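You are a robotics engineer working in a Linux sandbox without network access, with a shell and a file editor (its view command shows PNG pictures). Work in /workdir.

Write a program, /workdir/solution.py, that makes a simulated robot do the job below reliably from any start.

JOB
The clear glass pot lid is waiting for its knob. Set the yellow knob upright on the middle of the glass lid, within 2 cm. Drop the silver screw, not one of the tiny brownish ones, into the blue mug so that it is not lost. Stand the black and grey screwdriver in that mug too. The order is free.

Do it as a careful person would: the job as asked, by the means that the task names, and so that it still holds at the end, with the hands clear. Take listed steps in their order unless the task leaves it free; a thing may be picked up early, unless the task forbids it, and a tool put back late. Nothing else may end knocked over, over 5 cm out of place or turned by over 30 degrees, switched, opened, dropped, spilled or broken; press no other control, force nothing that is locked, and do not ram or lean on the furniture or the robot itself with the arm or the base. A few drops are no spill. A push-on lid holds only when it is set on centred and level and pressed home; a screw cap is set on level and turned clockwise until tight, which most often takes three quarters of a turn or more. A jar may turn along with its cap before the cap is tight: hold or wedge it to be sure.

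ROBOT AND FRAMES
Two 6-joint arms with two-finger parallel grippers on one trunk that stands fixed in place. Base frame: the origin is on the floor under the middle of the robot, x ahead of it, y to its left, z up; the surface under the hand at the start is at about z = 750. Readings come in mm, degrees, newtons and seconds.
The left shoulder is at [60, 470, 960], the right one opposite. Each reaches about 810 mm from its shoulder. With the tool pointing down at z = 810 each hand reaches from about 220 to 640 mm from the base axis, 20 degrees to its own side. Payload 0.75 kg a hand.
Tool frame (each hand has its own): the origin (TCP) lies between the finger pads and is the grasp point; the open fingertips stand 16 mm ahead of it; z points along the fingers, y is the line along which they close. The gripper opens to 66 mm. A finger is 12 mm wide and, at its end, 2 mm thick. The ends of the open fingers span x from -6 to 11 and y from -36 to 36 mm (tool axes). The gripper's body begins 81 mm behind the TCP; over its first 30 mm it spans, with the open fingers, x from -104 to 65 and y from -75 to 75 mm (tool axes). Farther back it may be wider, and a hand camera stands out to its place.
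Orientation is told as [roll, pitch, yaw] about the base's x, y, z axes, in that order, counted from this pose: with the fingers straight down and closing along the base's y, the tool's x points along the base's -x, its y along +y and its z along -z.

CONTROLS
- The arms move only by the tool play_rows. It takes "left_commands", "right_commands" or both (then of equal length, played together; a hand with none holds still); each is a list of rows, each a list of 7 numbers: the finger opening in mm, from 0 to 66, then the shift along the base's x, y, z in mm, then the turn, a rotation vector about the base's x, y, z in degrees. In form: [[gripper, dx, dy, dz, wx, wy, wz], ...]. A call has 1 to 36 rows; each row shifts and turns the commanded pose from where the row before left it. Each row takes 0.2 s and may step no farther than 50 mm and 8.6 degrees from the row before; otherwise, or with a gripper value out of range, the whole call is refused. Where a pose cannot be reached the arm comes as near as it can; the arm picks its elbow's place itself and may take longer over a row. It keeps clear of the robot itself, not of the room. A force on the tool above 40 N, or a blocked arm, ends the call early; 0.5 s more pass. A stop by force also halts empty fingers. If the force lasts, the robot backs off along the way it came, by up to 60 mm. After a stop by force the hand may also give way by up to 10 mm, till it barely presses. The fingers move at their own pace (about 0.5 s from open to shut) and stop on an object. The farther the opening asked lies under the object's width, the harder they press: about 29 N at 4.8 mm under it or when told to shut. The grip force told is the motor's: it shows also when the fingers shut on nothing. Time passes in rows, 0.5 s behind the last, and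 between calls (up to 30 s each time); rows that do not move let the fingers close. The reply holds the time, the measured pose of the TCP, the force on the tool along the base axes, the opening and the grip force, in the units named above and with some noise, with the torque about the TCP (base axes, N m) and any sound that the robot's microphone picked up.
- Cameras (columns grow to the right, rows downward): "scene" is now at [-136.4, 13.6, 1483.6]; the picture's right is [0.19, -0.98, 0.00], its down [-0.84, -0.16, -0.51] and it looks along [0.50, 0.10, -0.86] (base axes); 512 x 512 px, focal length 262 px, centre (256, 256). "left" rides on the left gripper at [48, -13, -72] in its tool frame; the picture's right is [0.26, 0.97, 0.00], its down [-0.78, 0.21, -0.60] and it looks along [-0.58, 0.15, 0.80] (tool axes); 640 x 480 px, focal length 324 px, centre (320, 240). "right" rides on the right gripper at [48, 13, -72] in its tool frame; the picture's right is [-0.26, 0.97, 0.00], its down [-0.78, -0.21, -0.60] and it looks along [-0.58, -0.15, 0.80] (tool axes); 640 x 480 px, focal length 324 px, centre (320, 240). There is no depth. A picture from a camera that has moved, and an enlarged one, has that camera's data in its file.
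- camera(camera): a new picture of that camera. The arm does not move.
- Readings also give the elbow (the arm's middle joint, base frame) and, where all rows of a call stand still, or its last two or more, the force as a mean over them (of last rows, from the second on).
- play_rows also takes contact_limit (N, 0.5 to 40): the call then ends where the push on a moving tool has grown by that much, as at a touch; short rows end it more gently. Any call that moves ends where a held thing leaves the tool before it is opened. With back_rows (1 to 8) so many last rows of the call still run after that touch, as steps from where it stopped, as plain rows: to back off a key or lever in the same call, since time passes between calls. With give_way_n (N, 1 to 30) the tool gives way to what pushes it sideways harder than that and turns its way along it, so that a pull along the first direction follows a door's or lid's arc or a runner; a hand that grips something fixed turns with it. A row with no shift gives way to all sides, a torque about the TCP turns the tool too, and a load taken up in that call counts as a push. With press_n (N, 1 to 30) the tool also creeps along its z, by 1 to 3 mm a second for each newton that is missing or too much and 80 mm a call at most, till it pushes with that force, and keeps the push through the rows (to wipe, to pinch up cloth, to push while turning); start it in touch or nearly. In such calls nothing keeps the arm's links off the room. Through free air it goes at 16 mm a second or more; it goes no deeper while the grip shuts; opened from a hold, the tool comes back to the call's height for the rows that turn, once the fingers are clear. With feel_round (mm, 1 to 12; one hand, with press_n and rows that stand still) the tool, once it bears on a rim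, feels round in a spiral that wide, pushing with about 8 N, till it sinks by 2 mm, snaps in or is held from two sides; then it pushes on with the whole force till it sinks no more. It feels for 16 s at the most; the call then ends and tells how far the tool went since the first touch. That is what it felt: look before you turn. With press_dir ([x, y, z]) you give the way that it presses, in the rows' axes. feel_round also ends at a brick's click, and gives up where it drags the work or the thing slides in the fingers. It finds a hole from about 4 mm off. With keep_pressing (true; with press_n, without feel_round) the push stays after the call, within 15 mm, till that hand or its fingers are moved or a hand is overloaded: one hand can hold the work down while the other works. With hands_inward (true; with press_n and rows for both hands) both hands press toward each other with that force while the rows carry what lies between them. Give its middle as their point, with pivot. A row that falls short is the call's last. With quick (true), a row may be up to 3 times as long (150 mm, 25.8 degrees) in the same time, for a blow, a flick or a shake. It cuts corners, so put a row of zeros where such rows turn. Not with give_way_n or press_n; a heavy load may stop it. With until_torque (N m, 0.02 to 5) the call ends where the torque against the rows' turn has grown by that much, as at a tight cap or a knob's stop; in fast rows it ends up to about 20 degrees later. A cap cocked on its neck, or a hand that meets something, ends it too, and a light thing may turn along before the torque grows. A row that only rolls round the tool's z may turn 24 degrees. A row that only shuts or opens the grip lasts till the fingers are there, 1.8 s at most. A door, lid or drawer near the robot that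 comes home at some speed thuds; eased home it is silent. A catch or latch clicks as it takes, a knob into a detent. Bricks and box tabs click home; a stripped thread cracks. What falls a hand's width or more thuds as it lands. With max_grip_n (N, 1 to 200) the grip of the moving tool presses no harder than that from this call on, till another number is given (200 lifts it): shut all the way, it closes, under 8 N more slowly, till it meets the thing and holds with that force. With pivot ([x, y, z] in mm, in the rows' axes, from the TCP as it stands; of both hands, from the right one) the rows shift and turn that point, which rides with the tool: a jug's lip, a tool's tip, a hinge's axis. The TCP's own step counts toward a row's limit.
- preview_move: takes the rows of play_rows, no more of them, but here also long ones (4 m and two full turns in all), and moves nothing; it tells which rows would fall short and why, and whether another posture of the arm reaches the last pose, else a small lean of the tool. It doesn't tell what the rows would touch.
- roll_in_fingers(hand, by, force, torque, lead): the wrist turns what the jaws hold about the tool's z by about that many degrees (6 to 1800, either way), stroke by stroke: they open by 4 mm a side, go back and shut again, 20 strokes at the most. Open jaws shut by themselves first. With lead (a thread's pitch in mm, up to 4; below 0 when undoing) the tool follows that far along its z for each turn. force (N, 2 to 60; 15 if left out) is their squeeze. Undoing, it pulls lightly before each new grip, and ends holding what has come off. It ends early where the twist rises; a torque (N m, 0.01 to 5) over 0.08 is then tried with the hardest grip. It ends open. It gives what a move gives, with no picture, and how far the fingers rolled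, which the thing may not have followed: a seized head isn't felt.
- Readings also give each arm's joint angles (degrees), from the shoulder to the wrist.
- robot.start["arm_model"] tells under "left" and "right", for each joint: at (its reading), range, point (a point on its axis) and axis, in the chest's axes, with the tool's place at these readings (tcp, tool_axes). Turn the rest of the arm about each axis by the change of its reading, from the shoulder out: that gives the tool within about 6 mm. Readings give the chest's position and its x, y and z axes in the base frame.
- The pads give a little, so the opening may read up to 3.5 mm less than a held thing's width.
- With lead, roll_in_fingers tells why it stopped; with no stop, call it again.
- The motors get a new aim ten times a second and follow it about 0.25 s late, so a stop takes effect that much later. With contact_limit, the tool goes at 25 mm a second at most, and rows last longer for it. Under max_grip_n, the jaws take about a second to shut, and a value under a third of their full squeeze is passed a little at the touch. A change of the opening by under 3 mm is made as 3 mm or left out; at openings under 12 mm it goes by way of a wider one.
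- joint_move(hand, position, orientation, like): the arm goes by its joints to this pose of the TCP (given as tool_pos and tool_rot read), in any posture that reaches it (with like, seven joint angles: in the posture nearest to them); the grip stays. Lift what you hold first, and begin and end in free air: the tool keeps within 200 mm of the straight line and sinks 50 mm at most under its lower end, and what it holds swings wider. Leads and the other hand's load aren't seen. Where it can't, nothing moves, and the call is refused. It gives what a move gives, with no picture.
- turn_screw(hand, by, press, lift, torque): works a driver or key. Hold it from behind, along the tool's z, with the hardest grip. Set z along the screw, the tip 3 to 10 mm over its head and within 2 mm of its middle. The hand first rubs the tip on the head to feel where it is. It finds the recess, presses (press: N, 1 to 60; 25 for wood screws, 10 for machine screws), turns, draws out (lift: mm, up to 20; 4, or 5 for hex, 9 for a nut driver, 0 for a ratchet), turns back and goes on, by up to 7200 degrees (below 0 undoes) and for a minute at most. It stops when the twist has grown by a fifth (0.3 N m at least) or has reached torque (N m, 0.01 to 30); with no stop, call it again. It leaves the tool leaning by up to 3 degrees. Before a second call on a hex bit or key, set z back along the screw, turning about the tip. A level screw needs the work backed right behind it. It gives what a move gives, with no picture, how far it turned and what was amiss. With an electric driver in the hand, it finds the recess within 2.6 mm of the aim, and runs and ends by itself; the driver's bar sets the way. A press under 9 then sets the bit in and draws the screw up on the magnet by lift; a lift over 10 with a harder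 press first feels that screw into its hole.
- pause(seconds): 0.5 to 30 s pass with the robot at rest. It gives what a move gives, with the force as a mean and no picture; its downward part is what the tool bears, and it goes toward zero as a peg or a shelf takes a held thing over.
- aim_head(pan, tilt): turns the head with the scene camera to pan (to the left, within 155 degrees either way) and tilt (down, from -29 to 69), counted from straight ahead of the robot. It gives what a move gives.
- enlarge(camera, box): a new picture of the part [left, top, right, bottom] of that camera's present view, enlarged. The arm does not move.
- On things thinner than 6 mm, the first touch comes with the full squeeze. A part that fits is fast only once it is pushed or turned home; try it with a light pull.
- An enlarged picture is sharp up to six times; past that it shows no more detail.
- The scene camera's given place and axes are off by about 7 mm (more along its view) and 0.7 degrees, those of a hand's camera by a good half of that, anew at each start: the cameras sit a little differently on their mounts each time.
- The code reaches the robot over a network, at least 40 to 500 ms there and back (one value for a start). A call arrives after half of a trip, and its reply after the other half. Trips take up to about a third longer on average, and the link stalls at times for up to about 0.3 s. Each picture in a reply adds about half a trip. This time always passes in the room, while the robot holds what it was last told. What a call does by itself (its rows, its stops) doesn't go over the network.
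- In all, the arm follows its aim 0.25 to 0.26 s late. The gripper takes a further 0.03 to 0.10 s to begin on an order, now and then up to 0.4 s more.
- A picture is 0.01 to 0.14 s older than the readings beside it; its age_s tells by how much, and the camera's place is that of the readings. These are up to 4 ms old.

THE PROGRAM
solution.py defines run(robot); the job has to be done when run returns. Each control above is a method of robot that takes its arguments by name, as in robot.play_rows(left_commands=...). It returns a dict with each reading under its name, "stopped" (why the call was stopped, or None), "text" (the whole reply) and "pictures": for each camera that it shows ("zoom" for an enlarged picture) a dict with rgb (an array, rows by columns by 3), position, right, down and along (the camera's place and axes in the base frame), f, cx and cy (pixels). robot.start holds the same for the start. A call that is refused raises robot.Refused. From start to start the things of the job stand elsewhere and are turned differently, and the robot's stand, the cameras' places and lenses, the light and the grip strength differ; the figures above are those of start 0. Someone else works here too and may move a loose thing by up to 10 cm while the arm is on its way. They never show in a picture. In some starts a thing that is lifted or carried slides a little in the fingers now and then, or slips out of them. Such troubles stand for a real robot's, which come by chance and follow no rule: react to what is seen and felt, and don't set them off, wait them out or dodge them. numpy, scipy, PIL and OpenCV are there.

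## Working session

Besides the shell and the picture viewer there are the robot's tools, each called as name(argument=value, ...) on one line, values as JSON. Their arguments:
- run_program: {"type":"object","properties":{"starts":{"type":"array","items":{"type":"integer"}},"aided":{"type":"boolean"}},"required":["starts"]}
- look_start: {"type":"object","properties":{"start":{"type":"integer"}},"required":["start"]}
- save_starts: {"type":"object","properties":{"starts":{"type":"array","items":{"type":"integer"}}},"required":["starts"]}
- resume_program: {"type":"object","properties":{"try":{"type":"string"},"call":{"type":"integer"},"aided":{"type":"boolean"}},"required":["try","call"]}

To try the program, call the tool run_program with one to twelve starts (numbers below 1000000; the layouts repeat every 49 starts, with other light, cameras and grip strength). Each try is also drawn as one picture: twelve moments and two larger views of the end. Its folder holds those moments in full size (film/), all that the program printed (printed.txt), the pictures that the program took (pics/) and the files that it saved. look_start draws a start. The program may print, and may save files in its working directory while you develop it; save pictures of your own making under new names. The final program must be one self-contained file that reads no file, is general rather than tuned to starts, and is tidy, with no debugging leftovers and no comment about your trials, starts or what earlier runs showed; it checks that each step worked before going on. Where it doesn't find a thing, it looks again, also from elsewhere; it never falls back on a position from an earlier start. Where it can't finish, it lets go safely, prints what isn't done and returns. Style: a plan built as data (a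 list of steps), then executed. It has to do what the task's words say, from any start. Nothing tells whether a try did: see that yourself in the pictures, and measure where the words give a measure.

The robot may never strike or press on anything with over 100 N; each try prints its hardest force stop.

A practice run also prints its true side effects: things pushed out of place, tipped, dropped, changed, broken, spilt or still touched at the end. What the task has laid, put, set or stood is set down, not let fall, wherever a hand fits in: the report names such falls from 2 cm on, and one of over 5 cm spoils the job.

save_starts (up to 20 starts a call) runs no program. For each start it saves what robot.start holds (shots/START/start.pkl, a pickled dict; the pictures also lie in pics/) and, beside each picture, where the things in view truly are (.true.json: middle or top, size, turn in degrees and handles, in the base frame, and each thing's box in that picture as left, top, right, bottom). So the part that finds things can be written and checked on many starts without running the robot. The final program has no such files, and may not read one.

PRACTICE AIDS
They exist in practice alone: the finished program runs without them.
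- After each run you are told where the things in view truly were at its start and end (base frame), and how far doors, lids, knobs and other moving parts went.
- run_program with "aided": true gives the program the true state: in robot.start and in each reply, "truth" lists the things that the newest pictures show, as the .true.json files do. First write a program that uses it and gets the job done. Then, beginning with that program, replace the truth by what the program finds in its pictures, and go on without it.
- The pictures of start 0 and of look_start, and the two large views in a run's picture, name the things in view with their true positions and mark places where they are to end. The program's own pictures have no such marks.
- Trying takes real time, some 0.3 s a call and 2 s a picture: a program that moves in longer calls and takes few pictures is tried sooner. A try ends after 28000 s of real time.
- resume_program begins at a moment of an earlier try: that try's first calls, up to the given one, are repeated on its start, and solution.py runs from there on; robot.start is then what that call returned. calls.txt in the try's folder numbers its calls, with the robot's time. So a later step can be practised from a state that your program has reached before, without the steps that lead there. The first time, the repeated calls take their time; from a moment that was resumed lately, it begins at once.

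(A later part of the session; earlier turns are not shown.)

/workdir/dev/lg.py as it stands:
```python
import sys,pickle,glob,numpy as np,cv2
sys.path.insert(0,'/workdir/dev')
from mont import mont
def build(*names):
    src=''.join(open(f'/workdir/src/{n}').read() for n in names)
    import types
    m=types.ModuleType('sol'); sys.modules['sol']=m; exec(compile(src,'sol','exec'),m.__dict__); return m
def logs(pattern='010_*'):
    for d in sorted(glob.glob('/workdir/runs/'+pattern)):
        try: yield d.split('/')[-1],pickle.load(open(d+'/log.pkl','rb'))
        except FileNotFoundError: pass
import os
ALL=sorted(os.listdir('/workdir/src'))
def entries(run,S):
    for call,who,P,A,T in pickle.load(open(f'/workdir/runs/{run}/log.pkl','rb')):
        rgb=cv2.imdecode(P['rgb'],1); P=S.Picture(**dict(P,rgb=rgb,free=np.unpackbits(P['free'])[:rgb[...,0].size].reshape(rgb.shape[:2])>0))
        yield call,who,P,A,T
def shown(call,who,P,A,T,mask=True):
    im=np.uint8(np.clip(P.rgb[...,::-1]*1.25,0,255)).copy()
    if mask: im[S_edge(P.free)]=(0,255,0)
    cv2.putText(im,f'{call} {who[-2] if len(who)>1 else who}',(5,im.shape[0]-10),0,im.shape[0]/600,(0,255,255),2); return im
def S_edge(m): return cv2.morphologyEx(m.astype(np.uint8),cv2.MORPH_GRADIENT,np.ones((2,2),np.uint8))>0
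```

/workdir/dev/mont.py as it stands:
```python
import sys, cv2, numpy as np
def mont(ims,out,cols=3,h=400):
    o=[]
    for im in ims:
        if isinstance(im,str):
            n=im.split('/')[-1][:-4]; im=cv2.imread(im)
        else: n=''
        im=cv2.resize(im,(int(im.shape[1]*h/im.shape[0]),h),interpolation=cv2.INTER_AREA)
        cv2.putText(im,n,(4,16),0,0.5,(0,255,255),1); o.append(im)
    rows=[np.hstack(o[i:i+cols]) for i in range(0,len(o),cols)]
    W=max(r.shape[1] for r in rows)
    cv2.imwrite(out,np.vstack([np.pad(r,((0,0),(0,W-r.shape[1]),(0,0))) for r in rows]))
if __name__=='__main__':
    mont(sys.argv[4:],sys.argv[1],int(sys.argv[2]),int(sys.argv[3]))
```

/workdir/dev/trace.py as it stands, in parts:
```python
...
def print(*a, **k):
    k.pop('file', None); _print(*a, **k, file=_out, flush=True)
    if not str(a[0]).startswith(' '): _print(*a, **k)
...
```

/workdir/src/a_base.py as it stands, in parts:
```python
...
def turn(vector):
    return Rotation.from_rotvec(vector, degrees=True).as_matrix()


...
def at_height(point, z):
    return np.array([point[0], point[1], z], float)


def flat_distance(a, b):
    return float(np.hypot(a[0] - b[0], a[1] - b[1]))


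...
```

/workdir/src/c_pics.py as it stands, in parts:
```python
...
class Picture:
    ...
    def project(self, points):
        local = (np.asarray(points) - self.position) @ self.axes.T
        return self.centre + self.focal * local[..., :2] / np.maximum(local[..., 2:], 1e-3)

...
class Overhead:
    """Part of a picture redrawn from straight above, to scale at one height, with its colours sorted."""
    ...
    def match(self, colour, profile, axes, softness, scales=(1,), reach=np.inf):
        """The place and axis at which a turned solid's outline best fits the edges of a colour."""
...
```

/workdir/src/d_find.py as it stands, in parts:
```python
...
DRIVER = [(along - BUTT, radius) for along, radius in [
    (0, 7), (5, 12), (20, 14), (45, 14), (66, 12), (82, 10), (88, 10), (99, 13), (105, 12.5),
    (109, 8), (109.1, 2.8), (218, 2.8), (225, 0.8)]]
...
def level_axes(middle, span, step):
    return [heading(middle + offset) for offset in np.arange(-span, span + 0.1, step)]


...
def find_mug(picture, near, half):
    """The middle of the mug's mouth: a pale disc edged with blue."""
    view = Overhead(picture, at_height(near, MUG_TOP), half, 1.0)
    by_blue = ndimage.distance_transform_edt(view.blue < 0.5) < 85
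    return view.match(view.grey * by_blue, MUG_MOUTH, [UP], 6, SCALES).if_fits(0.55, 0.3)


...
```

View /workdir/view/a.png

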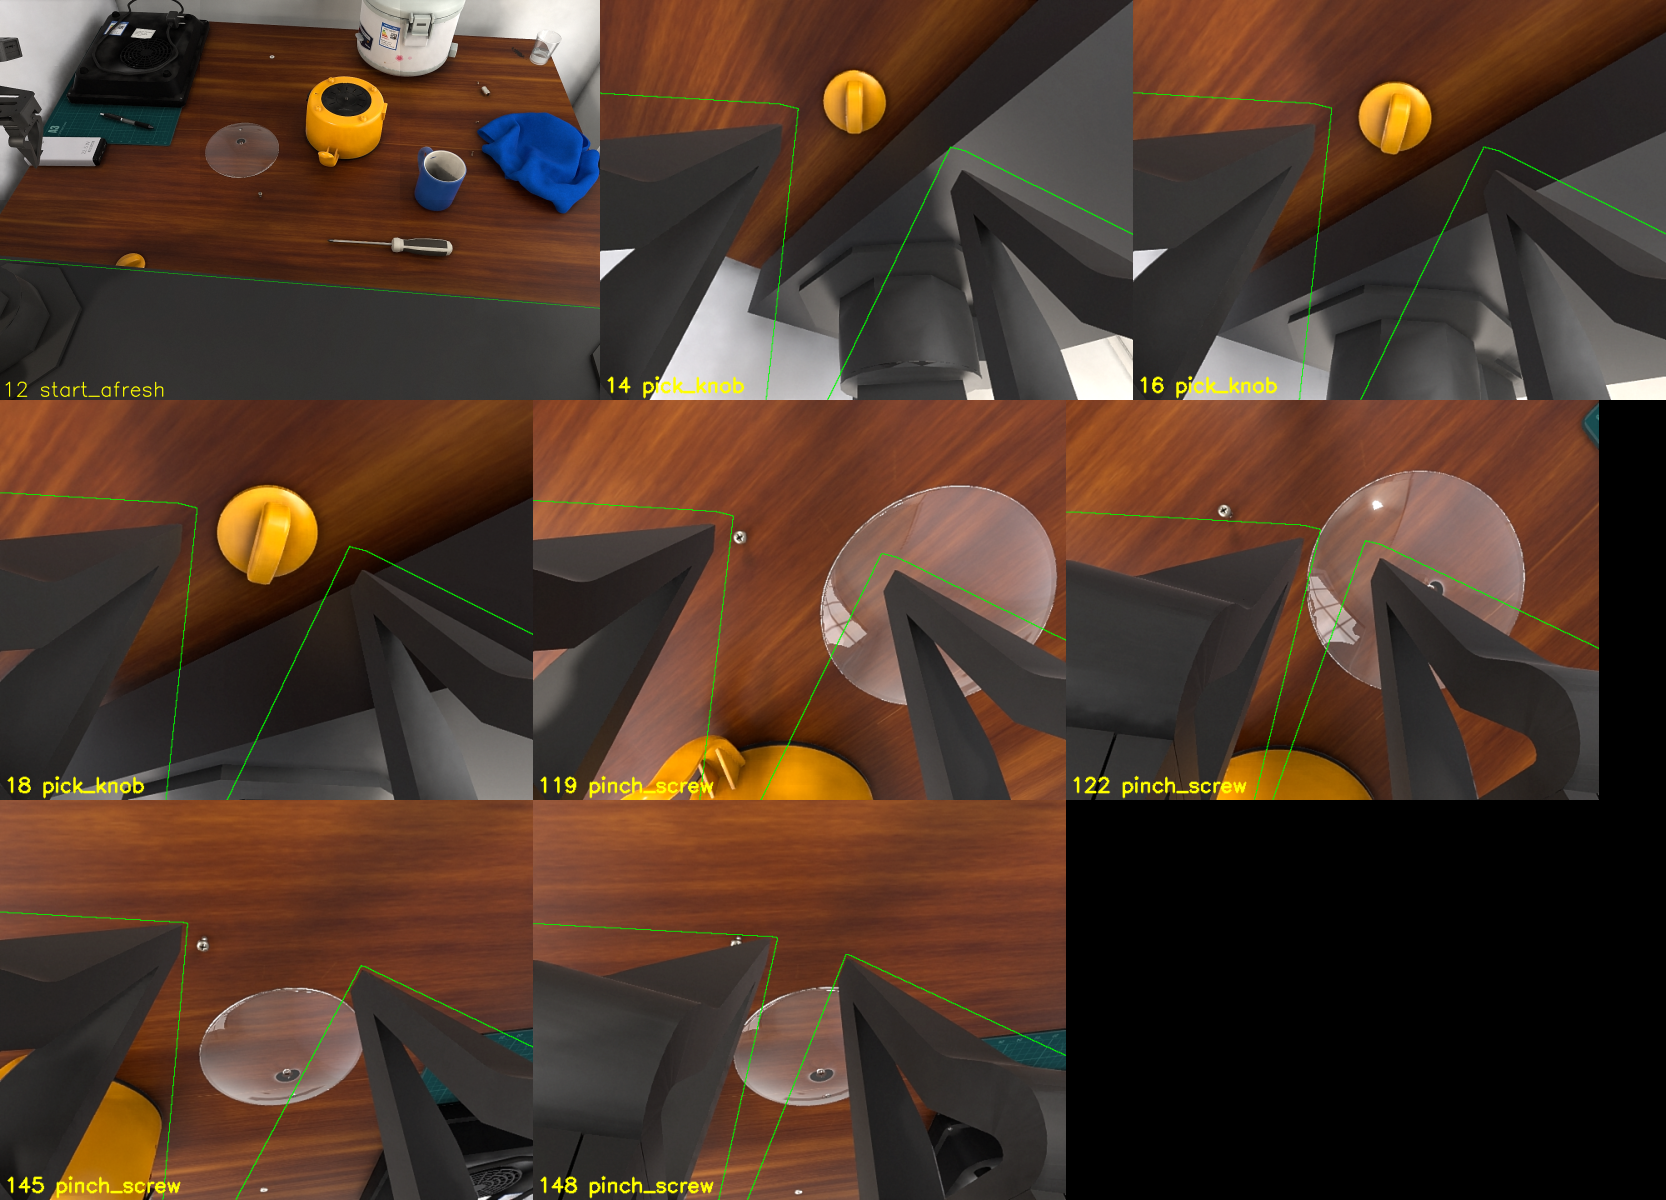

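```bash
cd /workdir && cat > /tmp/t.py <<'E'
import sys; sys.path.insert(0,'/workdir/dev')
from lg import *
S=build(*ALL)
np.set_printoptions(precision=1,suppress=True)
for call,who,P,A,T in entries('016_start14',S):
    if A and call<150: print(call,who,A[1],A[3])
E
python3 /tmp/t.py; python3 dev/montage.py | cut -c1-150; ls shots | wc -l; ls runs; for s in 20 8; do echo == $s; grep -v "true " runs/016_start$s/trace.txt | cut -c1-150 | grep -n -i -E "speck|setback|standing|done|find_knob"; done
```

```text
14 ['carry_out', 'pick_knob', 'home_in'] [235.5 320.4 908.2] 65.9
16 ['carry_out', 'pick_knob', 'home_in'] [240.6 333.5 869.4] 65.9
18 ['carry_out', 'pick_knob', 'home_in'] [228.  346.7 813.2] 65.9
46 ['carry_out', 'pick_knob', 'home_in'] [251.2 304.5 904.1] 65.9
48 ['carry_out', 'pick_knob', 'home_in'] [236.7 342.3 870.9] 65.9
50 ['carry_out', 'pick_knob', 'home_in'] [222.3 353.1 826.4] 65.9
83 ['carry_out', 'pick_knob', 'home_in'] [258.8 305.7 898.4] 65.9
85 ['carry_out', 'pick_knob', 'home_in'] [241.7 339.6 866.8] 65.9
87 ['carry_out', 'pick_knob', 'home_in'] [221.4 351.6 828. ] 65.9
119 ['pick_screw', 'pinch_screw', 'home_in'] [421.7 164.9 836.5] 65.9
122 ['pick_screw', 'pinch_screw', 'home_in'] [466.8 159.5 851.6] 28.0
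145 ['pick_screw', 'pinch_screw', 'home_in'] [365.4 176.8 856.2] 65.9
148 ['pick_screw', 'pinch_screw', 'home_in'] [366.5 178.2 858.5] 28.0
0 [10.9, 59.1] [368.6, 198.2, 1030.9] [346.7, -70.5, 1029.5] [-136.4   13.6 1483.6] 262.1 324.3
     lid knob ([293.0, 435.0, 762.0], [49.0, 52.0, 24.0], 167.0, 0, [750.0, 773.0])
     glass lid ([431.0, 197.0, 761.0], [157.0, 161.0, 22.0], -88.0, 0, [750.0, 772.0])
     silver screw ([352.0, -23.0, 757.0], [8.0, 8.0, 15.0], -56.0, 0, [750.0, 765.0])
     mug ([389.0, -221.0, 797.0], [116.0, 78.0, 95.0], 7.0, 0, [750.0, 845.0])
     cross-head screwdriver ([300.0, -102.0, 762.0], [28.0, 28.0, 225.0], 0.0, 88, [745.0, 779.0])
     electric pot ([560.0, -9.0, 802.0], [173.0, 231.0, 104.0], -90.0, 180, [750.0, 854.0])
     ['round base cover', 'black screw', 'click pen', 'lid latch']
1 [-5.0, 61.3] [319.5, 269.6, 1118.1] [344.7, -81.1, 1030.0] [-138.1   -6.1 1481. ] 216.9 324.3
     lid knob ([455.0, 317.0, 762.0], [49.0, 52.0, 24.0], 137.0, 0, [750.0, 773.0])
     glass lid ([584.0, 181.0, 761.0], [157.0, 161.0, 22.0], 88.0, 0, [750.0, 772.0])
     silver screw ([357.0, 197.0, 757.0], [8.0, 8.0, 15.0], 71.0, 0, [750.0, 765.0])
     mug ([410.0, -108.0, 797.0], [116.0, 78.0, 95.0], -90.0, 0, [750.0, 845.0])
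     cross-head screwdriver ([300.0, -102.0, 762.0], [28.0, 28.0, 225.0], 0.0, 88, [745.0, 779.0])
     electric pot ([560.0, -9.0, 802.0], [173.0, 231.0, 104.0], -90.0, 180, [750.0, 854.0])
     ['round base cover', 'black screw', 'lid latch']
2 [-3.1, 53.5] [317.3, 157.6, 1030.8] [330.6, -127.4, 1030.8] [-128.7   -4.3 1491. ] 217.2 324.3
     lid knob ([332.0, 211.0, 762.0], [49.0, 52.0, 24.0], 159.0, 0, [750.0, 773.0])
     glass lid ([587.0, 182.0, 761.0], [157.0, 161.0, 22.0], -1.0, 0, [750.0, 772.0])
     silver screw ([318.0, 146.0, 757.0], [8.0, 8.0, 15.0], 147.0, 0, [750.0, 765.0])
     mug ([439.0, -190.0, 797.0], [116.0, 78.0, 95.0], 60.0, 0, [750.0, 845.0])
     cross-head screwdriver ([350.0, -102.0, 762.0], [28.0, 28.0, 225.0], 0.0, 88, [745.0, 779.0])
     electric pot ([610.0, -9.0, 802.0], [173.0, 231.0, 104.0], -90.0, 180, [750.0, 854.0])
     ['round base cover', 'black screw', 'pot switch']
3 [3.3, 44.3] [352.7, 225.8, 1062.0] [335.7, -112.3, 1030.7] [-119.4    5.1 1504.4] 264.0 324.3
     lid knob ([421.0, 326.0, 762.0], [49.0, 52.0, 24.0], -41.0, 0, [750.0, 773.0])
     glass lid ([634.0, 225.0, 761.0], [157.0, 161.0, 22.0], 131.0, 0, [750.0, 772.0])
     silver screw ([418.0, 159.0, 757.0], [8.0, 8.0, 15.0], -1.0, 0, [750.0, 765.0])
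     mug ([575.0, -176.0, 797.0], [116.0, 78.0, 95.0], 173.0, 0, [750.0, 845.0])
     cross-head screwdriver ([400.0, -102.0, 762.0], [28.0, 28.0, 225.0], 0.0, 88, [745.0, 779.0])
     electric pot ([660.0, -9.0, 802.0], [173.0, 231.0, 104.0], -90.0, 180, [750.0, 854.0])
     ['round base cover']
4 [6.8, 50.1] [402.8, 264.8, 1030.9] [280.7, -70.5, 1056.6] [-125.4    9.7 1495.8] 210.5 324.3
     lid knob ([292.0, 302.0, 762.0], [49.0, 52.0, 24.0], -112.0, 0, [750.0, 773.0])
     glass lid ([628.0, 244.0, 761.0], [157.0, 161.0, 22.0], 56.0, 0, [750.0, 772.0])
     silver screw ([376.0, 186.0, 757.0], [8.0, 8.0, 15.0], -12.0, 0, [750.0, 765.0])
     mug ([456.0, -180.0, 797.0], [116.0, 78.0, 95.0], 103.0, 0, [750.0, 845.0])
     cross-head screwdriver ([350.0, -102.0, 762.0], [28.0, 28.0, 225.0], 0.0, 88, [745.0, 779.0])
     electric pot ([610.0, -9.0, 802.0], [173.0, 231.0, 104.0], -90.0, 180, [750.0, 854.0])
     ['round base cover', 'click pen', 'power bank']
5 [4.6, 48.7] [316.0, 160.2, 1051.8] [316.0, -160.2, 1031.2] [-123.7    6.8 1497.8] 200.7 324.3
     lid knob ([462.0, 374.0, 762.0], [49.0, 52.0, 24.0], -34.0, 0, [750.0, 773.0])
     glass lid ([433.0, 156.0, 761.0], [157.0, 161.0, 22.0], -95.0, 0, [750.0, 772.0])
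     silver screw ([375.0, -17.0, 757.0], [8.0, 8.0, 15.0], 55.0, 0, [750.0, 765.0])
     mug ([448.0, -236.0, 797.0], [116.0, 78.0, 95.0], -12.0, 0, [750.0, 845.0])
     cross-head screwdriver ([350.0, -152.0, 762.0], [28.0, 28.0, 225.0], 0.0, 88, [745.0, 779.0])
     electric pot ([610.0, -59.0, 802.0], [173.0, 231.0, 104.0], -90.0, 180, [750.0, 854.0])
     ['round base cover', 'black screw', 'pot switch']
6 [-0.2, 46.0] [293.1, 199.0, 1101.3] [342.6, -89.0, 1030.8] [-1.2080e+02 -2.0000e-01  1.5018e+03] 227.0 324.3
     lid knob ([414.0, 359.0, 762.0], [49.0, 52.0, 24.0], -146.0, 0, [750.0, 773.0])
     glass lid ([571.0, 204.0, 761.0], [157.0, 161.0, 22.0], 4.0, 0, [750.0, 772.0])
     silver screw None
     mug ([510.0, -158.0, 797.0], [116.0, 78.0, 95.0], -90.0, 0, [750.0, 845.0])
     cross-head screwdriver ([400.0, -152.0, 762.0], [28.0, 28.0, 225.0], 0.0, 88, [745.0, 779.0])
     electric pot ([660.0, -59.0, 802.0], [173.0, 231.0, 104.0], -90.0, 180, [750.0, 854.0])
     ['round base cover', 'pot switch']
7 [18.4, 54.0] [351.3, 227.2, 1062.2] [350.1, -54.6, 1028.7] [-133.1   24.5 1490.3] 229.8 324.3
     lid knob ([364.0, 306.0, 762.0], [49.0, 52.0, 24.0], -39.0, 0, [750.0, 773.0])
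     glass lid ([557.0, 274.0, 761.0], [157.0, 161.0, 22.0], 158.0, 0, [750.0, 772.0])
     silver screw ([428.0, 74.0, 757.0], [8.0, 8.0, 15.0], 138.0, 0, [750.0, 765.0])
     mug ([460.0, -58.0, 797.0], [116.0, 78.0, 95.0], -90.0, 0, [750.0, 845.0])
     cross-head screwdriver ([350.0, -52.0, 762.0], [28.0, 28.0, 225.0], 0.0, 88, [745.0, 779.0])
     electric pot ([610.0, 41.0, 802.0], [173.0, 231.0, 104.0], -90.0, 180, [750.0, 854.0])
     ['round base cover', 'black screw', 'pot switch']
8 [13.4, 42.8] [285.9, 210.4, 1150.9] [289.9, -0.2, 1029.3] [-120.4   20.6 1506.6] 202.3 324.3
     lid knob ([416.0, 455.0, 762.0], [49.0, 52.0, 24.0], -48.0, 0, [750.0, 773.0])
     glass lid ([561.0, 265.0, 761.0], [157.0, 161.0, 22.0], -125.0, 0, [750.0, 772.0])
     silver screw ([348.0, 248.0, 757.0], [8.0, 8.0, 15.0], 57.0, 0, [750.0, 765.0])
     mug ([469.0, -165.0, 797.0], [116.0, 78.0, 95.0], 149.0, 0, [750.0, 845.0])
     cross-head screwdriver ([350.0, -52.0, 762.0], [28.0, 28.0, 225.0], 0.0, 88, [745.0, 779.0])
     electric pot ([610.0, 41.0, 802.0], [173.0, 231.0, 104.0], -90.0, 180, [750.0, 854.0])
     ['round base cover', 'pot switch']
9 [-2.7, 53.1] [361.2, 211.7, 1063.3] [273.5, -96.0, 1074.6] [-128.1   -3.7 1491.5] 240.6 324.3
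     lid knob ([367.0, 259.0, 762.0], [49.0, 52.0, 24.0], -148.0, 0, [750.0, 773.0])
     glass lid ([530.0, 268.0, 761.0], [157.0, 161.0, 22.0], -107.0, 0, [750.0, 772.0])
     silver screw None
     mug ([495.0, -212.0, 797.0], [116.0, 78.0, 95.0], -80.0, 0, [750.0, 845.0])
     cross-head screwdriver ([350.0, -102.0, 762.0], [28.0, 28.0, 225.0], 0.0, 88, [745.0, 779.0])
     electric pot ([610.0, -9.0, 802.0], [173.0, 231.0, 104.0], -90.0, 180, [750.0, 854.0])
     ['pot switch', 'round base cover']
10 [9.6, 46.2] [368.9, 196.9, 1031.4] [286.7, -43.5, 1067.9] [-122.3   14.4 1501.4] 258.0 324.3
     lid knob ([378.0, 448.0, 762.0], [49.0, 52.0, 24.0], -180.0, 0, [750.0, 773.0])
     glass lid ([593.0, 226.0, 761.0], [157.0, 161.0, 22.0], 118.0, 0, [750.0, 772.0])
     silver screw ([467.0, 63.0, 757.0], [8.0, 8.0, 15.0], 35.0, 0, [750.0, 765.0])
     mug ([552.0, -212.0, 797.0], [116.0, 78.0, 95.0], -68.0, 0, [750.0, 845.0])
     cross-head screwdriver ([350.0, -102.0, 762.0], [28.0, 28.0, 225.0], 0.0, 88, [745.0, 779.0])
     electric pot ([610.0, -9.0, 802.0], [173.0, 231.0, 104.0], -90.0, 180, [750.0, 854.0])
     ['pot switch', 'round base cover']
11 [5.3, 57.9] [348.6, 231.1, 1074.9] [288.1, -38.2, 1081.4] [-134.     6.8 1485.2] 256.9 324.3
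     lid knob ([300.0, 351.0, 762.0], [49.0, 52.0, 24.0], -37.0, 0, [750.0, 773.0])
     glass lid ([556.0, 269.0, 761.0], [157.0, 161.0, 22.0], -90.0, 0, [750.0, 772.0])
     silver screw ([473.0, 151.0, 757.0], [8.0, 8.0, 15.0], -169.0, 0, [750.0, 765.0])
     mug ([544.0, -213.0, 797.0], [116.0, 78.0, 95.0], -75.0, 0, [750.0, 845.0])
     cross-head screwdriver ([350.0, -102.0, 762.0], [28.0, 28.0, 225.0], 0.0, 88, [745.0, 779.0])
     electric pot None
     ['round base cover', 'pot switch']
12 [-0.7, 62.6] [267.5, 112.5, 1087.0] [320.5, -150.6, 1031.7] [-1.3960e+02 -8.0000e-01  1.4794e+03] 205.8 324.3
     lid knob ([278.0, 237.0, 762.0], [49.0, 52.0, 24.0], -136.0, 0, [750.0, 773.0])
     glass lid ([541.0, 224.0, 761.0], [157.0, 161.0, 22.0], 85.0, 0, [750.0, 772.0])
     silver screw ([404.0, 12.0, 757.0], [8.0, 8.0, 15.0], -169.0, 0, [750.0, 765.0])
     mug ([469.0, -196.0, 797.0], [116.0, 78.0, 95.0], -157.0, 0, [750.0, 845.0])
     cross-head screwdriver ([350.0, -102.0, 762.0], [28.0, 28.0, 225.0], 0.0, 88, [745.0, 779.0])
     electric pot ([610.0, -9.0, 802.0], [173.0, 231.0, 104.0], -90.0, 180, [750.0, 854.0])
     ['round base cover', 'black screw']
13 [1.7, 50.7] [290.3, 203.3, 1113.0] [272.8, -99.7, 1085.9] [-125.5    2.4 1494.9] 258.4 324.3
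     lid knob ([216.0, 297.0, 762.0], [49.0, 52.0, 24.0], -62.0, 0, [750.0, 773.0])
     glass lid ([508.0, 198.0, 761.0], [157.0, 161.0, 22.0], -1.0, 0, [750.0, 772.0])
     silver screw ([260.0, 118.0, 757.0], [8.0, 8.0, 15.0], -110.0, 0, [750.0, 765.0])
     mug ([445.0, -178.0, 797.0], [116.0, 78.0, 95.0], 139.0, 0, [750.0, 845.0])
     cross-head screwdriver ([300.0, -102.0, 762.0], [28.0, 28.0, 225.0], 0.0, 88, [745.0, 779.0])
     electric pot ([560.0, -9.0, 802.0], [173.0, 231.0, 104.0], -90.0, 180, [750.0, 854.0])
     ['round base cover']
14 [4.2, 60.4] [298.2, 191.7, 1097.7] [280.1, -74.0, 1053.1] [-137.     5.1 1482. ] 252.5 324.3
     lid knob ([217.0, 359.0, 762.0], [49.0, 52.0, 24.0], -51.0, 0, [750.0, 773.0])
     glass lid ([518.0, 210.0, 761.0], [157.0, 161.0, 22.0], 160.0, 0, [750.0, 772.0])
     silver screw ([392.0, 150.0, 757.0], [8.0, 8.0, 15.0], -14.0, 0, [750.0, 765.0])
     mug ([443.0, -189.0, 797.0], [116.0, 78.0, 95.0], 25.0, 0, [750.0, 845.0])
     cross-head screwdriver ([300.0, -102.0, 762.0], [28.0, 28.0, 225.0], 0.0, 88, [745.0, 779.0])
     electric pot ([560.0, -9.0, 802.0], [173.0, 231.0, 104.0], -90.0, 180, [750.0, 854.0])
     ['round base cover', 'pot switch']
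15 [7.5, 44.8] [390.7, 256.4, 1031.6] [342.1, -90.6, 1030.6] [-120.5   11.4 1503.6] 230.4 324.3
     lid knob ([235.0, 397.0, 762.0], [49.0, 52.0, 24.0], -48.0, 0, [750.0, 773.0])
     glass lid ([561.0, 244.0, 761.0], [157.0, 161.0, 22.0], 21.0, 0, [750.0, 772.0])
     silver screw ([407.0, -17.0, 757.0], [8.0, 8.0, 15.0], 64.0, 0, [750.0, 765.0])
     mug ([463.0, -188.0, 797.0], [116.0, 78.0, 95.0], -28.0, 0, [750.0, 845.0])
     cross-head screwdriver ([300.0, -102.0, 762.0], [28.0, 28.0, 225.0], 0.0, 88, [745.0, 779.0])
     electric pot ([560.0, -9.0, 802.0], [173.0, 231.0, 104.0], -90.0, 180, [750.0, 854.0])
     ['round base cover', 'black screw', 'click pen', 'power bank', 'lid latch']
16 [16.4, 45.6] [365.8, 281.5, 1060.2] [289.3, 11.7, 1028.5] [-124.    24.4 1502.3] 209.7 324.3
     lid knob ([289.0, 471.0, 762.0], [49.0, 52.0, 24.0], 10.0, 0, [750.0, 773.0])
     glass lid ([428.0, 295.0, 761.0], [157.0, 161.0, 22.0], -16.0, 0, [750.0, 772.0])
     silver screw ([378.0, 171.0, 757.0], [8.0, 8.0, 15.0], -168.0, 0, [750.0, 765.0])
     mug ([479.0, -122.0, 797.0], [116.0, 78.0, 95.0], 151.0, 0, [750.0, 845.0])
     cross-head screwdriver ([350.0, -52.0, 762.0], [28.0, 28.0, 225.0], 0.0, 88, [745.0, 779.0])
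     electric pot ([610.0, 41.0, 802.0], [173.0, 231.0, 104.0], -90.0, 180, [750.0, 854.0])
     ['round base cover']
17 [4.0, 43.6] [322.3, 267.1, 1123.5] [349.0, -61.1, 1029.4] [-118.8    6.2 1505.4] 195.3 324.3
     lid knob ([308.0, 375.0, 762.0], [49.0, 52.0, 24.0], -10.0, 0, [750.0, 773.0])
     glass lid ([683.0, 260.0, 761.0], [157.0, 161.0, 22.0], -91.0, 0, [750.0, 772.0])
     silver screw ([478.0, 106.0, 757.0], [8.0, 8.0, 15.0], -96.0, 0, [750.0, 765.0])
     mug ([558.0, -168.0, 797.0], [116.0, 78.0, 95.0], -75.0, 0, [750.0, 845.0])
     cross-head screwdriver ([400.0, -52.0, 762.0], [28.0, 28.0, 225.0], 0.0, 88, [745.0, 779.0])
     electric pot ([660.0, 41.0, 802.0], [173.0, 231.0, 104.0], -90.0, 180, [750.0, 854.0])
     ['round base cover']
18 [-7.3, 50.1] [325.0, 140.6, 1030.6] [273.8, -95.1, 1101.2] [-125.6  -10.4 1495.7] 223.2 324.3
     lid knob ([349.0, 200.0, 762.0], [49.0, 52.0, 24.0], 61.0, 0, [750.0, 773.0])
     glass lid ([534.0, 212.0, 761.0], [157.0, 161.0, 22.0], -98.0, 0, [750.0, 772.0])
     silver screw ([425.0, 47.0, 757.0], [8.0, 8.0, 15.0], 111.0, 0, [750.0, 765.0])
     mug ([426.0, -195.0, 797.0], [116.0, 78.0, 95.0], -167.0, 0, [750.0, 845.0])
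     cross-head screwdriver ([300.0, -102.0, 762.0], [28.0, 28.0, 225.0], 0.0, 88, [745.0, 779.0])
     electric pot ([560.0, -9.0, 802.0], [173.0, 231.0, 104.0], -90.0, 180, [750.0, 854.0])
     ['round base cover', 'pot switch']
19 [8.6, 44.4] [326.0, 139.3, 1030.8] [270.2, -106.5, 1096.4] [-120.4   13.2 1504.1] 201.7 324.3
     lid knob ([391.0, 382.0, 762.0], [49.0, 52.0, 24.0], -132.0, 0, [750.0, 773.0])
     glass lid ([612.0, 138.0, 761.0], [157.0, 161.0, 22.0], 85.0, 0, [750.0, 772.0])
     silver screw ([407.0, 114.0, 757.0], [8.0, 8.0, 15.0], 22.0, 0, [750.0, 765.0])
     mug ([462.0, -227.0, 797.0], [116.0, 78.0, 95.0], -104.0, 0, [750.0, 845.0])
     cross-head screwdriver ([350.0, -152.0, 762.0], [28.0, 28.0, 225.0], 0.0, 88, [745.0, 779.0])
     electric pot ([610.0, -59.0, 802.0], [173.0, 231.0, 104.0], -90.0, 180, [750.0, 854.0])
     ['round base cover', 'pot switch']
20 [5.7, 50.0] [333.3, 120.5, 1031.0] [271.4, -102.9, 1058.7] [-125.2    8.2 1495.8] 244.3 324.3
     lid knob ([380.0, 315.0, 762.0], [49.0, 52.0, 24.0], 164.0, 0, [750.0, 773.0])
     glass lid ([528.0, 125.0, 761.0], [157.0, 161.0, 22.0], -179.0, 0, [750.0, 772.0])
     silver screw ([397.0, -82.0, 757.0], [8.0, 8.0, 15.0], -99.0, 0, [750.0, 765.0])
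     mug ([460.0, -158.0, 797.0], [116.0, 78.0, 95.0], -90.0, 0, [750.0, 845.0])
     cross-head screwdriver ([350.0, -152.0, 762.0], [28.0, 28.0, 225.0], 0.0, 88, [745.0, 779.0])
     electric pot ([610.0, -59.0, 802.0], [173.0, 231.0, 104.0], -90.0, 180, [750.0, 854.0])
     ['round base cover', 'pot switch']
21 [-1.7, 42.8] [294.0, 197.6, 1143.8] [271.0, -103.8, 1059.8] [-118.    -2.6 1506.7] 250.1 324.3
     lid knob ([327.0, 269.0, 762.0], [49.0, 52.0, 24.0], -105.0, 0, [750.0, 773.0])
     glass lid ([536.0, 204.0, 761.0], [157.0, 161.0, 22.0], -169.0, 0, [750.0, 772.0])
     silver screw ([350.0, 101.0, 757.0], [8.0, 8.0, 15.0], -80.0, 0, [750.0, 765.0])
     mug ([448.0, -169.0, 797.0], [116.0, 78.0, 95.0], -20.0, 0, [750.0, 845.0])
     cross-head screwdriver ([350.0, -102.0, 762.0], [28.0, 28.0, 225.0], 0.0, 88, [745.0, 779.0])
     electric pot None
     ['round base cover']
22 [-1.5, 61.9] [361.6, 210.5, 1057.1] [276.1, -88.0, 1055.7] [-138.8   -1.8 1480.1] 201.6 324.3
     lid knob ([434.0, 387.0, 762.0], [49.0, 52.0, 24.0], -101.0, 0, [750.0, 773.0])
     glass lid ([490.0, 232.0, 761.0], [157.0, 161.0, 22.0], 34.0, 0, [750.0, 772.0])
     silver screw ([361.0, 162.0, 757.0], [8.0, 8.0, 15.0], -135.0, 0, [750.0, 765.0])
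     mug ([442.0, -228.0, 797.0], [116.0, 78.0, 95.0], -63.0, 0, [750.0, 845.0])
     cross-head screwdriver ([350.0, -102.0, 762.0], [28.0, 28.0, 225.0], 0.0, 88, [745.0, 779.0])
     electric pot ([610.0, -9.0, 802.0], [173.0, 231.0, 104.0], -90.0, 180, [750.0, 854.0])
     ['round base cover']
23 [4.9, 42.9] [356.6, 219.9, 1058.1] [272.8, -98.1, 1097.9] [-118.4    7.6 1506.4] 199.2 324.3
     lid knob ([375.0, 182.0, 762.0], [49.0, 52.0, 24.0], -45.0, 0, [750.0, 773.0])
     glass lid ([551.0, 217.0, 761.0], [157.0, 161.0, 22.0], -34.0, 0, [750.0, 772.0])
     silver screw ([412.0, 47.0, 757.0], [8.0, 8.0, 15.0], -39.0, 0, [750.0, 765.0])
     mug ([460.0, -108.0, 797.0], [116.0, 78.0, 95.0], -90.0, 0, [750.0, 845.0])
     cross-head screwdriver ([350.0, -102.0, 762.0], [28.0, 28.0, 225.0], 0.0, 88, [745.0, 779.0])
     electric pot ([610.0, -9.0, 802.0], [173.0, 231.0, 104.0], -90.0, 180, [750.0, 854.0])
     ['round base cover', 'black screw']
24 [8.2, 44.9] [409.8, 240.9, 1031.4] [285.7, -50.1, 1057.2] [-120.6   12.4 1503.5] 230.1 324.3
     lid knob ([416.0, 330.0, 762.0], [49.0, 52.0, 24.0], -179.0, 0, [750.0, 773.0])
     glass lid ([465.0, 181.0, 761.0], [157.0, 161.0, 22.0], 84.0, 0, [750.0, 772.0])
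     silver screw ([348.0, 101.0, 757.0], [8.0, 8.0, 15.0], -177.0, 0, [750.0, 765.0])
     mug ([509.0, -181.0, 797.0], [116.0, 78.0, 95.0], -30.0, 0, [750.0, 845.0])
     cross-head screwdriver ([350.0, -102.0, 762.0], [28.0, 28.0, 225.0], 0.0, 88, [745.0, 779.0])
     electric pot ([610.0, -9.0, 802.0], [173.0, 231.0, 104.0], -90.0, 180, [750.0, 854.0])
     ['round base cover', 'click pen', 'power bank']
25 [5.3, 53.1] [267.3, 113.8, 1066.3] [317.2, -158.0, 1081.4] [-128.3    7.2 1491.6] 260.6 324.3
     lid knob ([349.0, 198.0, 762.0], [49.0, 52.0, 24.0], 0.0, 0, [750.0, 773.0])
     glass lid ([588.0, 213.0, 761.0], [157.0, 161.0, 22.0], -96.0, 0, [750.0, 772.0])
     silver screw None
     mug ([544.0, -233.0, 797.0], [116.0, 78.0, 95.0], 146.0, 0, [750.0, 845.0])
     cross-head screwdriver ([400.0, -152.0, 762.0], [28.0, 28.0, 225.0], 0.0, 88, [745.0, 779.0])
     electric pot None
     []
26 [7.9, 49.1] [317.0, 158.6, 1072.3] [280.0, -74.2, 1086.1] [-124.7   11.4 1497.1] 249.3 324.3
     lid knob ([466.0, 413.0, 762.0], [49.0, 52.0, 24.0], 77.0, 0, [750.0, 773.0])
     glass lid ([580.0, 229.0, 761.0], [157.0, 161.0, 22.0], 1.0, 0, [750.0, 772.0])
     silver screw ([504.0, 39.0, 757.0], [8.0, 8.0, 15.0], -74.0, 0, [750.0, 765.0])
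     mug ([484.0, -190.0, 797.0], [116.0, 78.0, 95.0], -91.0, 0, [750.0, 845.0])
     cross-head screwdriver ([400.0, -102.0, 762.0], [28.0, 28.0, 225.0], 0.0, 88, [745.0, 779.0])
     electric pot None
     []
27 [7.6, 61.6] [295.4, 195.9, 1143.4] [342.2, -89.5, 1030.0] [-138.9    9.1 1480.6] 250.3 324.3
     lid knob ([345.0, 368.0, 762.0], [49.0, 52.0, 24.0], -132.0, 0, [750.0, 773.0])
     glass lid ([370.0, 214.0, 761.0], [157.0, 161.0, 22.0], 106.0, 0, [750.0, 772.0])
     silver screw ([388.0, -23.0, 757.0], [8.0, 8.0, 15.0], -121.0, 0, [750.0, 765.0])
     mug ([460.0, -108.0, 797.0], [116.0, 78.0, 95.0], -90.0, 0, [750.0, 845.0])
     cross-head screwdriver ([350.0, -102.0, 762.0], [28.0, 28.0, 225.0], 0.0, 88, [745.0, 779.0])
     electric pot ([610.0, -9.0, 802.0], [173.0, 231.0, 104.0], -90.0, 180, [750.0, 854.0])
     ['round base cover', 'black screw', 'pot switch']
28 [5.0, 57.5] [271.9, 227.5, 1150.7] [352.5, -33.7, 1028.5] [-133.5    6.5 1485.7] 219.6 324.3
     lid knob ([230.0, 403.0, 762.0], [49.0, 52.0, 24.0], 60.0, 0, [750.0, 773.0])
     glass lid ([507.0, 231.0, 761.0], [157.0, 161.0, 22.0], 138.0, 0, [750.0, 772.0])
     silver screw ([300.0, 126.0, 757.0], [8.0, 8.0, 15.0], 22.0, 0, [750.0, 765.0])
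     mug ([499.0, -185.0, 797.0], [116.0, 78.0, 95.0], -81.0, 0, [750.0, 845.0])
     cross-head screwdriver ([300.0, -102.0, 762.0], [28.0, 28.0, 225.0], 0.0, 88, [745.0, 779.0])
     electric pot ([560.0, -9.0, 802.0], [173.0, 231.0, 104.0], -90.0, 180, [750.0, 854.0])
     ['round base cover', 'black screw', 'lid latch']
29 [10.9, 60.9] [319.3, 153.3, 1031.3] [277.6, -85.6, 1099.6] [-138.7   13.1 1481.3] 197.1 324.3
     lid knob ([474.0, 378.0, 762.0], [49.0, 52.0, 24.0], -55.0, 0, [750.0, 773.0])
     glass lid ([622.0, 163.0, 761.0], [157.0, 161.0, 22.0], 23.0, 0, [750.0, 772.0])
     silver screw ([497.0, 74.0, 757.0], [8.0, 8.0, 15.0], 60.0, 0, [750.0, 765.0])
     mug ([571.0, -238.0, 797.0], [116.0, 78.0, 95.0], -85.0, 0, [750.0, 845.0])
     cross-head screwdriver ([400.0, -152.0, 762.0], [28.0, 28.0, 225.0], 0.0, 88, [745.0, 779.0])
     electric pot None
     []
30 [7.7, 47.1] [313.3, 166.1, 1070.4] [332.9, -120.6, 1030.4] [-122.6   11.4 1500.1] 247.7 324.3
     lid knob ([376.0, 353.0, 762.0], [49.0, 52.0, 24.0], -36.0, 0, [750.0, 773.0])
     glass lid ([589.0, 210.0, 761.0], [157.0, 161.0, 22.0], 116.0, 0, [750.0, 772.0])
     silver screw ([443.0, 181.0, 757.0], [8.0, 8.0, 15.0], 58.0, 0, [750.0, 765.0])
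     mug ([585.0, -227.0, 797.0], [116.0, 78.0, 95.0], -65.0, 0, [750.0, 845.0])
     cross-head screwdriver ([400.0, -152.0, 762.0], [28.0, 28.0, 225.0], 0.0, 88, [745.0, 779.0])
     electric pot ([660.0, -59.0, 802.0], [173.0, 231.0, 104.0], -90.0, 180, [750.0, 854.0])
     ['round base cover']
31 [8.8, 59.4] [322.3, 267.3, 1122.3] [347.8, -66.1, 1030.3] [-136.4   11.  1483.2] 234.1 324.3
     lid knob ([307.0, 434.0, 762.0], [49.0, 52.0, 24.0], 16.0, 0, [750.0, 773.0])
     glass lid ([544.0, 200.0, 761.0], [157.0, 161.0, 22.0], 172.0, 0, [750.0, 772.0])
     silver screw ([341.0, 137.0, 757.0], [8.0, 8.0, 15.0], 68.0, 0, [750.0, 765.0])
     mug ([511.0, -224.0, 797.0], [116.0, 78.0, 95.0], -117.0, 0, [750.0, 845.0])
     cross-head screwdriver ([350.0, -102.0, 762.0], [28.0, 28.0, 225.0], 0.0, 88, [745.0, 779.0])
     electric pot ([610.0, -9.0, 802.0], [173.0, 231.0, 104.0], -90.0, 180, [750.0, 854.0])
     ['round base cover', 'black screw']
32 [7.7, 38.7] [308.5, 174.0, 1120.5] [346.0, -74.7, 1030.6] [-115.6   12.3 1513.1] 218.0 324.3
     lid knob ([337.0, 410.0, 762.0], [49.0, 52.0, 24.0], 45.0, 0, [750.0, 773.0])
     glass lid ([450.0, 230.0, 761.0], [157.0, 161.0, 22.0], 112.0, 0, [750.0, 772.0])
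     silver screw None
     mug ([592.0, -198.0, 797.0], [116.0, 78.0, 95.0], -26.0, 0, [750.0, 845.0])
     cross-head screwdriver ([400.0, -102.0, 762.0], [28.0, 28.0, 225.0], 0.0, 88, [745.0, 779.0])
     electric pot ([660.0, -9.0, 802.0], [173.0, 231.0, 104.0], -90.0, 180, [750.0, 854.0])
     ['round base cover']
33 [10.3, 59.6] [431.7, 328.2, 1031.1] [348.9, -61.5, 1029.2] [-137.    12.9 1482.9] 190.7 324.3
     lid knob ([391.0, 470.0, 762.0], [49.0, 52.0, 24.0], -70.0, 0, [750.0, 773.0])
     glass lid ([570.0, 230.0, 761.0], [157.0, 161.0, 22.0], -39.0, 0, [750.0, 772.0])
     silver screw ([417.0, -7.0, 757.0], [8.0, 8.0, 15.0], -47.0, 0, [750.0, 765.0])
     mug ([543.0, -183.0, 797.0], [116.0, 78.0, 95.0], -75.0, 0, [750.0, 845.0])
     cross-head screwdriver ([350.0, -102.0, 762.0], [28.0, 28.0, 225.0], 0.0, 88, [745.0, 779.0])
     electric pot ([610.0, -9.0, 802.0], [173.0, 231.0, 104.0], -90.0, 180, [750.0, 854.0])
     ['round base cover', 'black screw', 'click pen', 'power bank', 'power bank button']
34 [10.9, 46.7] [335.4, 250.2, 1056.1] [348.7, -59.9, 1029.1] [-123.    16.1 1500.7] 245.0 324.3
     lid knob ([327.0, 445.0, 762.0], [49.0, 52.0, 24.0], 99.0, 0, [750.0, 773.0])
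     glass lid ([497.0, 233.0, 761.0], [157.0, 161.0, 22.0], -85.0, 0, [750.0, 772.0])
     silver screw ([387.0, 170.0, 757.0], [8.0, 8.0, 15.0], 8.0, 0, [750.0, 765.0])
     mug ([509.0, -152.0, 797.0], [116.0, 78.0, 95.0], -108.0, 0, [750.0, 845.0])
     cross-head screwdriver ([350.0, -52.0, 762.0], [28.0, 28.0, 225.0], 0.0, 88, [745.0, 779.0])
     electric pot ([610.0, 41.0, 802.0], [173.0, 231.0, 104.0], -90.0, 180, [750.0, 854.0])
     ['round base cover', 'black screw', 'pot switch']
35
002_start1
004_start0
005_start0
005_start8
006_start8
007_start3
008_start13
008_start3
009_start17
010_start0
010_start14
010_start19
010_start20
010_start22
010_start26
010_start5
010_start8
011_start0
012_start0
013_start0
014_start0
015_start0
016_start14
016_start17
016_start20
016_start8
== 20
2:   [12] find_knob [367. 313. 753.] ax [-1.   0.2  0. ] s0.83 v1.00
5:   [14] find_knob [375. 315. 753.] ax [-1.   0.2  0. ] s0.79 v1.00
7:   [16] find_knob [376. 315. 753.] ax [-1.   0.2  0. ] s0.79 v1.00
8:   [18] find_knob [378. 317. 753.] ax [-1.   0.2  0. ] s0.76 v1.00
17:   [54] find_knob [512.5 126.  775. ] ax [-0.9  0.5  0. ] s0.77 v1.00
18:Done: the knob is on the middle of the lid
40:   speck 0.11589875817298889
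42:   speck 0.20470799505710602
44:   speck 0.16270337998867035
45:Done: the silver screw is in the mug
62:   [148] find_standing_driver None
85:Setback: the screwdriver is nowhere to be seen.
87:   [196] find_standing_driver None
95:Setback: the screwdriver is not where it was.
97:   [213] find_standing_driver None
98:NOT done: the screwdriver stands in the mug
== 8
2:   [12] find_knob [426. 484. 753.] ax [ 0.6 -0.8  0. ] s0.85 v1.00
5:   [14] find_knob [424. 448. 753.] ax [-0.7  0.7  0. ] s0.67 v0.93
7:   [16] find_knob [416. 450. 753.] ax [-0.7  0.7  0. ] s0.82 v1.00
8:   [18] find_knob None
9:Setback: the knob is not where it was.
11:   [26] find_knob None
13:   [26] find_knob [439. 389. 753.] ax [-0.8  0.6  0. ] s0.85 v1.00
16:   [28] find_knob [427. 355. 753.] ax [-0.8  0.6  0. ] s0.79 v1.00
18:   [30] find_knob [425. 358. 753.] ax [-0.8  0.6  0. ] s0.86 v1.00
19:   [32] find_knob [426. 361. 753.] ax [-0.8  0.6  0. ] s0.84 v1.00
28:   [63] find_knob [580.5 290.5 775. ] ax [-1.   0.2  0. ] s0.78 v1.00
29:Done: the knob is on the middle of the lid
68:   speck 0.1636158525943756
70:   speck 0.18708273768424988
72:   speck 0.14547739923000336
73:Done: the silver screw is in the mug
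92:   [196] find_standing_driver [ 522.5 -123.5  896. ] ax [0.2 0.3 0.9] s0.70 v1.00
93:Done: the screwdriver stands in the mug
```

```bash
cd /workdir && cat > /tmp/t.py <<'E'
import sys; sys.path.insert(0,'/workdir/dev')
from lg import *
S=build(*ALL)
np.set_printoptions(precision=2,suppress=True)
ims=[]
for run in ['015_start0','016_start20','016_start8','016_start14','016_start17']:
    es=[e for e in entries(run,S) if not e[3] and e[2].rgb.shape[1]>1000]
    call,who,P,A,T=es[-1]
    mug=S.find_mug(P,S.BENCH,S.BENCH_HALF)
    view = S.Overhead(P, S.at_height(mug.point, S.MUG_FLOOR + S.BUTT - 4), 220, 1.5)
    axes = [S.UP] + [S.turn(tilt * axis) @ S.UP for tilt in range(6, 31, 4) for axis in S.level_axes(0, 180, 240 / tilt)]
    d = view.match(view.grey, S.DRIVER[6:], axes, 5, reach=65)
    print(run,call,mug,d,S.flat_distance(d.point - S.BUTT * d.axis, mug.point),T['cross-head screwdriver']['centre'],T['mug']['centre'])
    c=P.project(mug.point+40*S.UP).astype(int)
    ims.append(cv2.resize(P.rgb[c[1]-220:c[1]+180,c[0]-200:c[0]+200,::-1].copy(),(400,400)))
    ims.append(cv2.cvtColor(cv2.resize(np.uint8(np.clip(view.grey[::-1,::-1],0,1)*255),(400,400)),cv2.COLOR_GRAY2BGR))
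mont(ims,'/workdir/view/a.png',4,400)
E
python3 /tmp/t.py
```

```text
015_start0 162 Find(point=array([ 365., -220.,  845.]), axis=array([0., 0., 1.]), score=0.7349574565887451, in_view=1.0) Find(point=array([ 395. , -185.5,  896. ]), axis=array([0.2 , 0.32, 0.93]), score=0.6735815405845642, in_view=1.0000001192092896) 10.912106112463675 [386.0, -192.0, 880.0] [389.0, -221.0, 797.0]
016_start20 213 Find(point=array([ 450., -128.,  845.]), axis=array([0., 0., 1.]), score=0.8679923415184021, in_view=1.0) Find(point=array([ 405., -107.,  896.]), axis=array([-0.49,  0.09,  0.87]), score=0.24417857825756073, in_view=0.9999999403953552) 27.26414625870571 [431.0, -130.0, 866.0] [460.0, -157.0, 797.0]
016_start8 196 Find(point=array([ 503., -158.,  845.]), axis=array([0., 0., 1.]), score=0.8248843550682068, in_view=1.0) Find(point=array([ 522.5, -123.5,  896. ]), axis=array([0.2 , 0.32, 0.93]), score=0.7037373185157776, in_view=1.0) 14.552235815602408 [495.0, -146.0, 867.0] [469.0, -165.0, 797.0]
016_start14 200 Find(point=array([ 430., -206.,  845.]), axis=array([0., 0., 1.]), score=0.8017633557319641, in_view=1.0) Find(point=array([ 446.5, -170. ,  896. ]), axis=array([0.14, 0.35, 0.93]), score=0.5718919038772583, in_view=1.0) 14.519621393067274 [439.0, -169.0, 867.0] [443.0, -189.0, 797.0]
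016_start17 169 Find(point=array([ 534., -144.,  845.]), axis=array([0., 0., 1.]), score=0.8469485640525818, in_view=1.0) Find(point=array([ 549., -153.,  896.]), axis=array([-0.17,  0.05,  0.98]), score=0.6024355888366699, in_view=1.0) 42.23504376675123 [548.0, -154.0, 869.0] [558.0, -168.0, 797.0]
```

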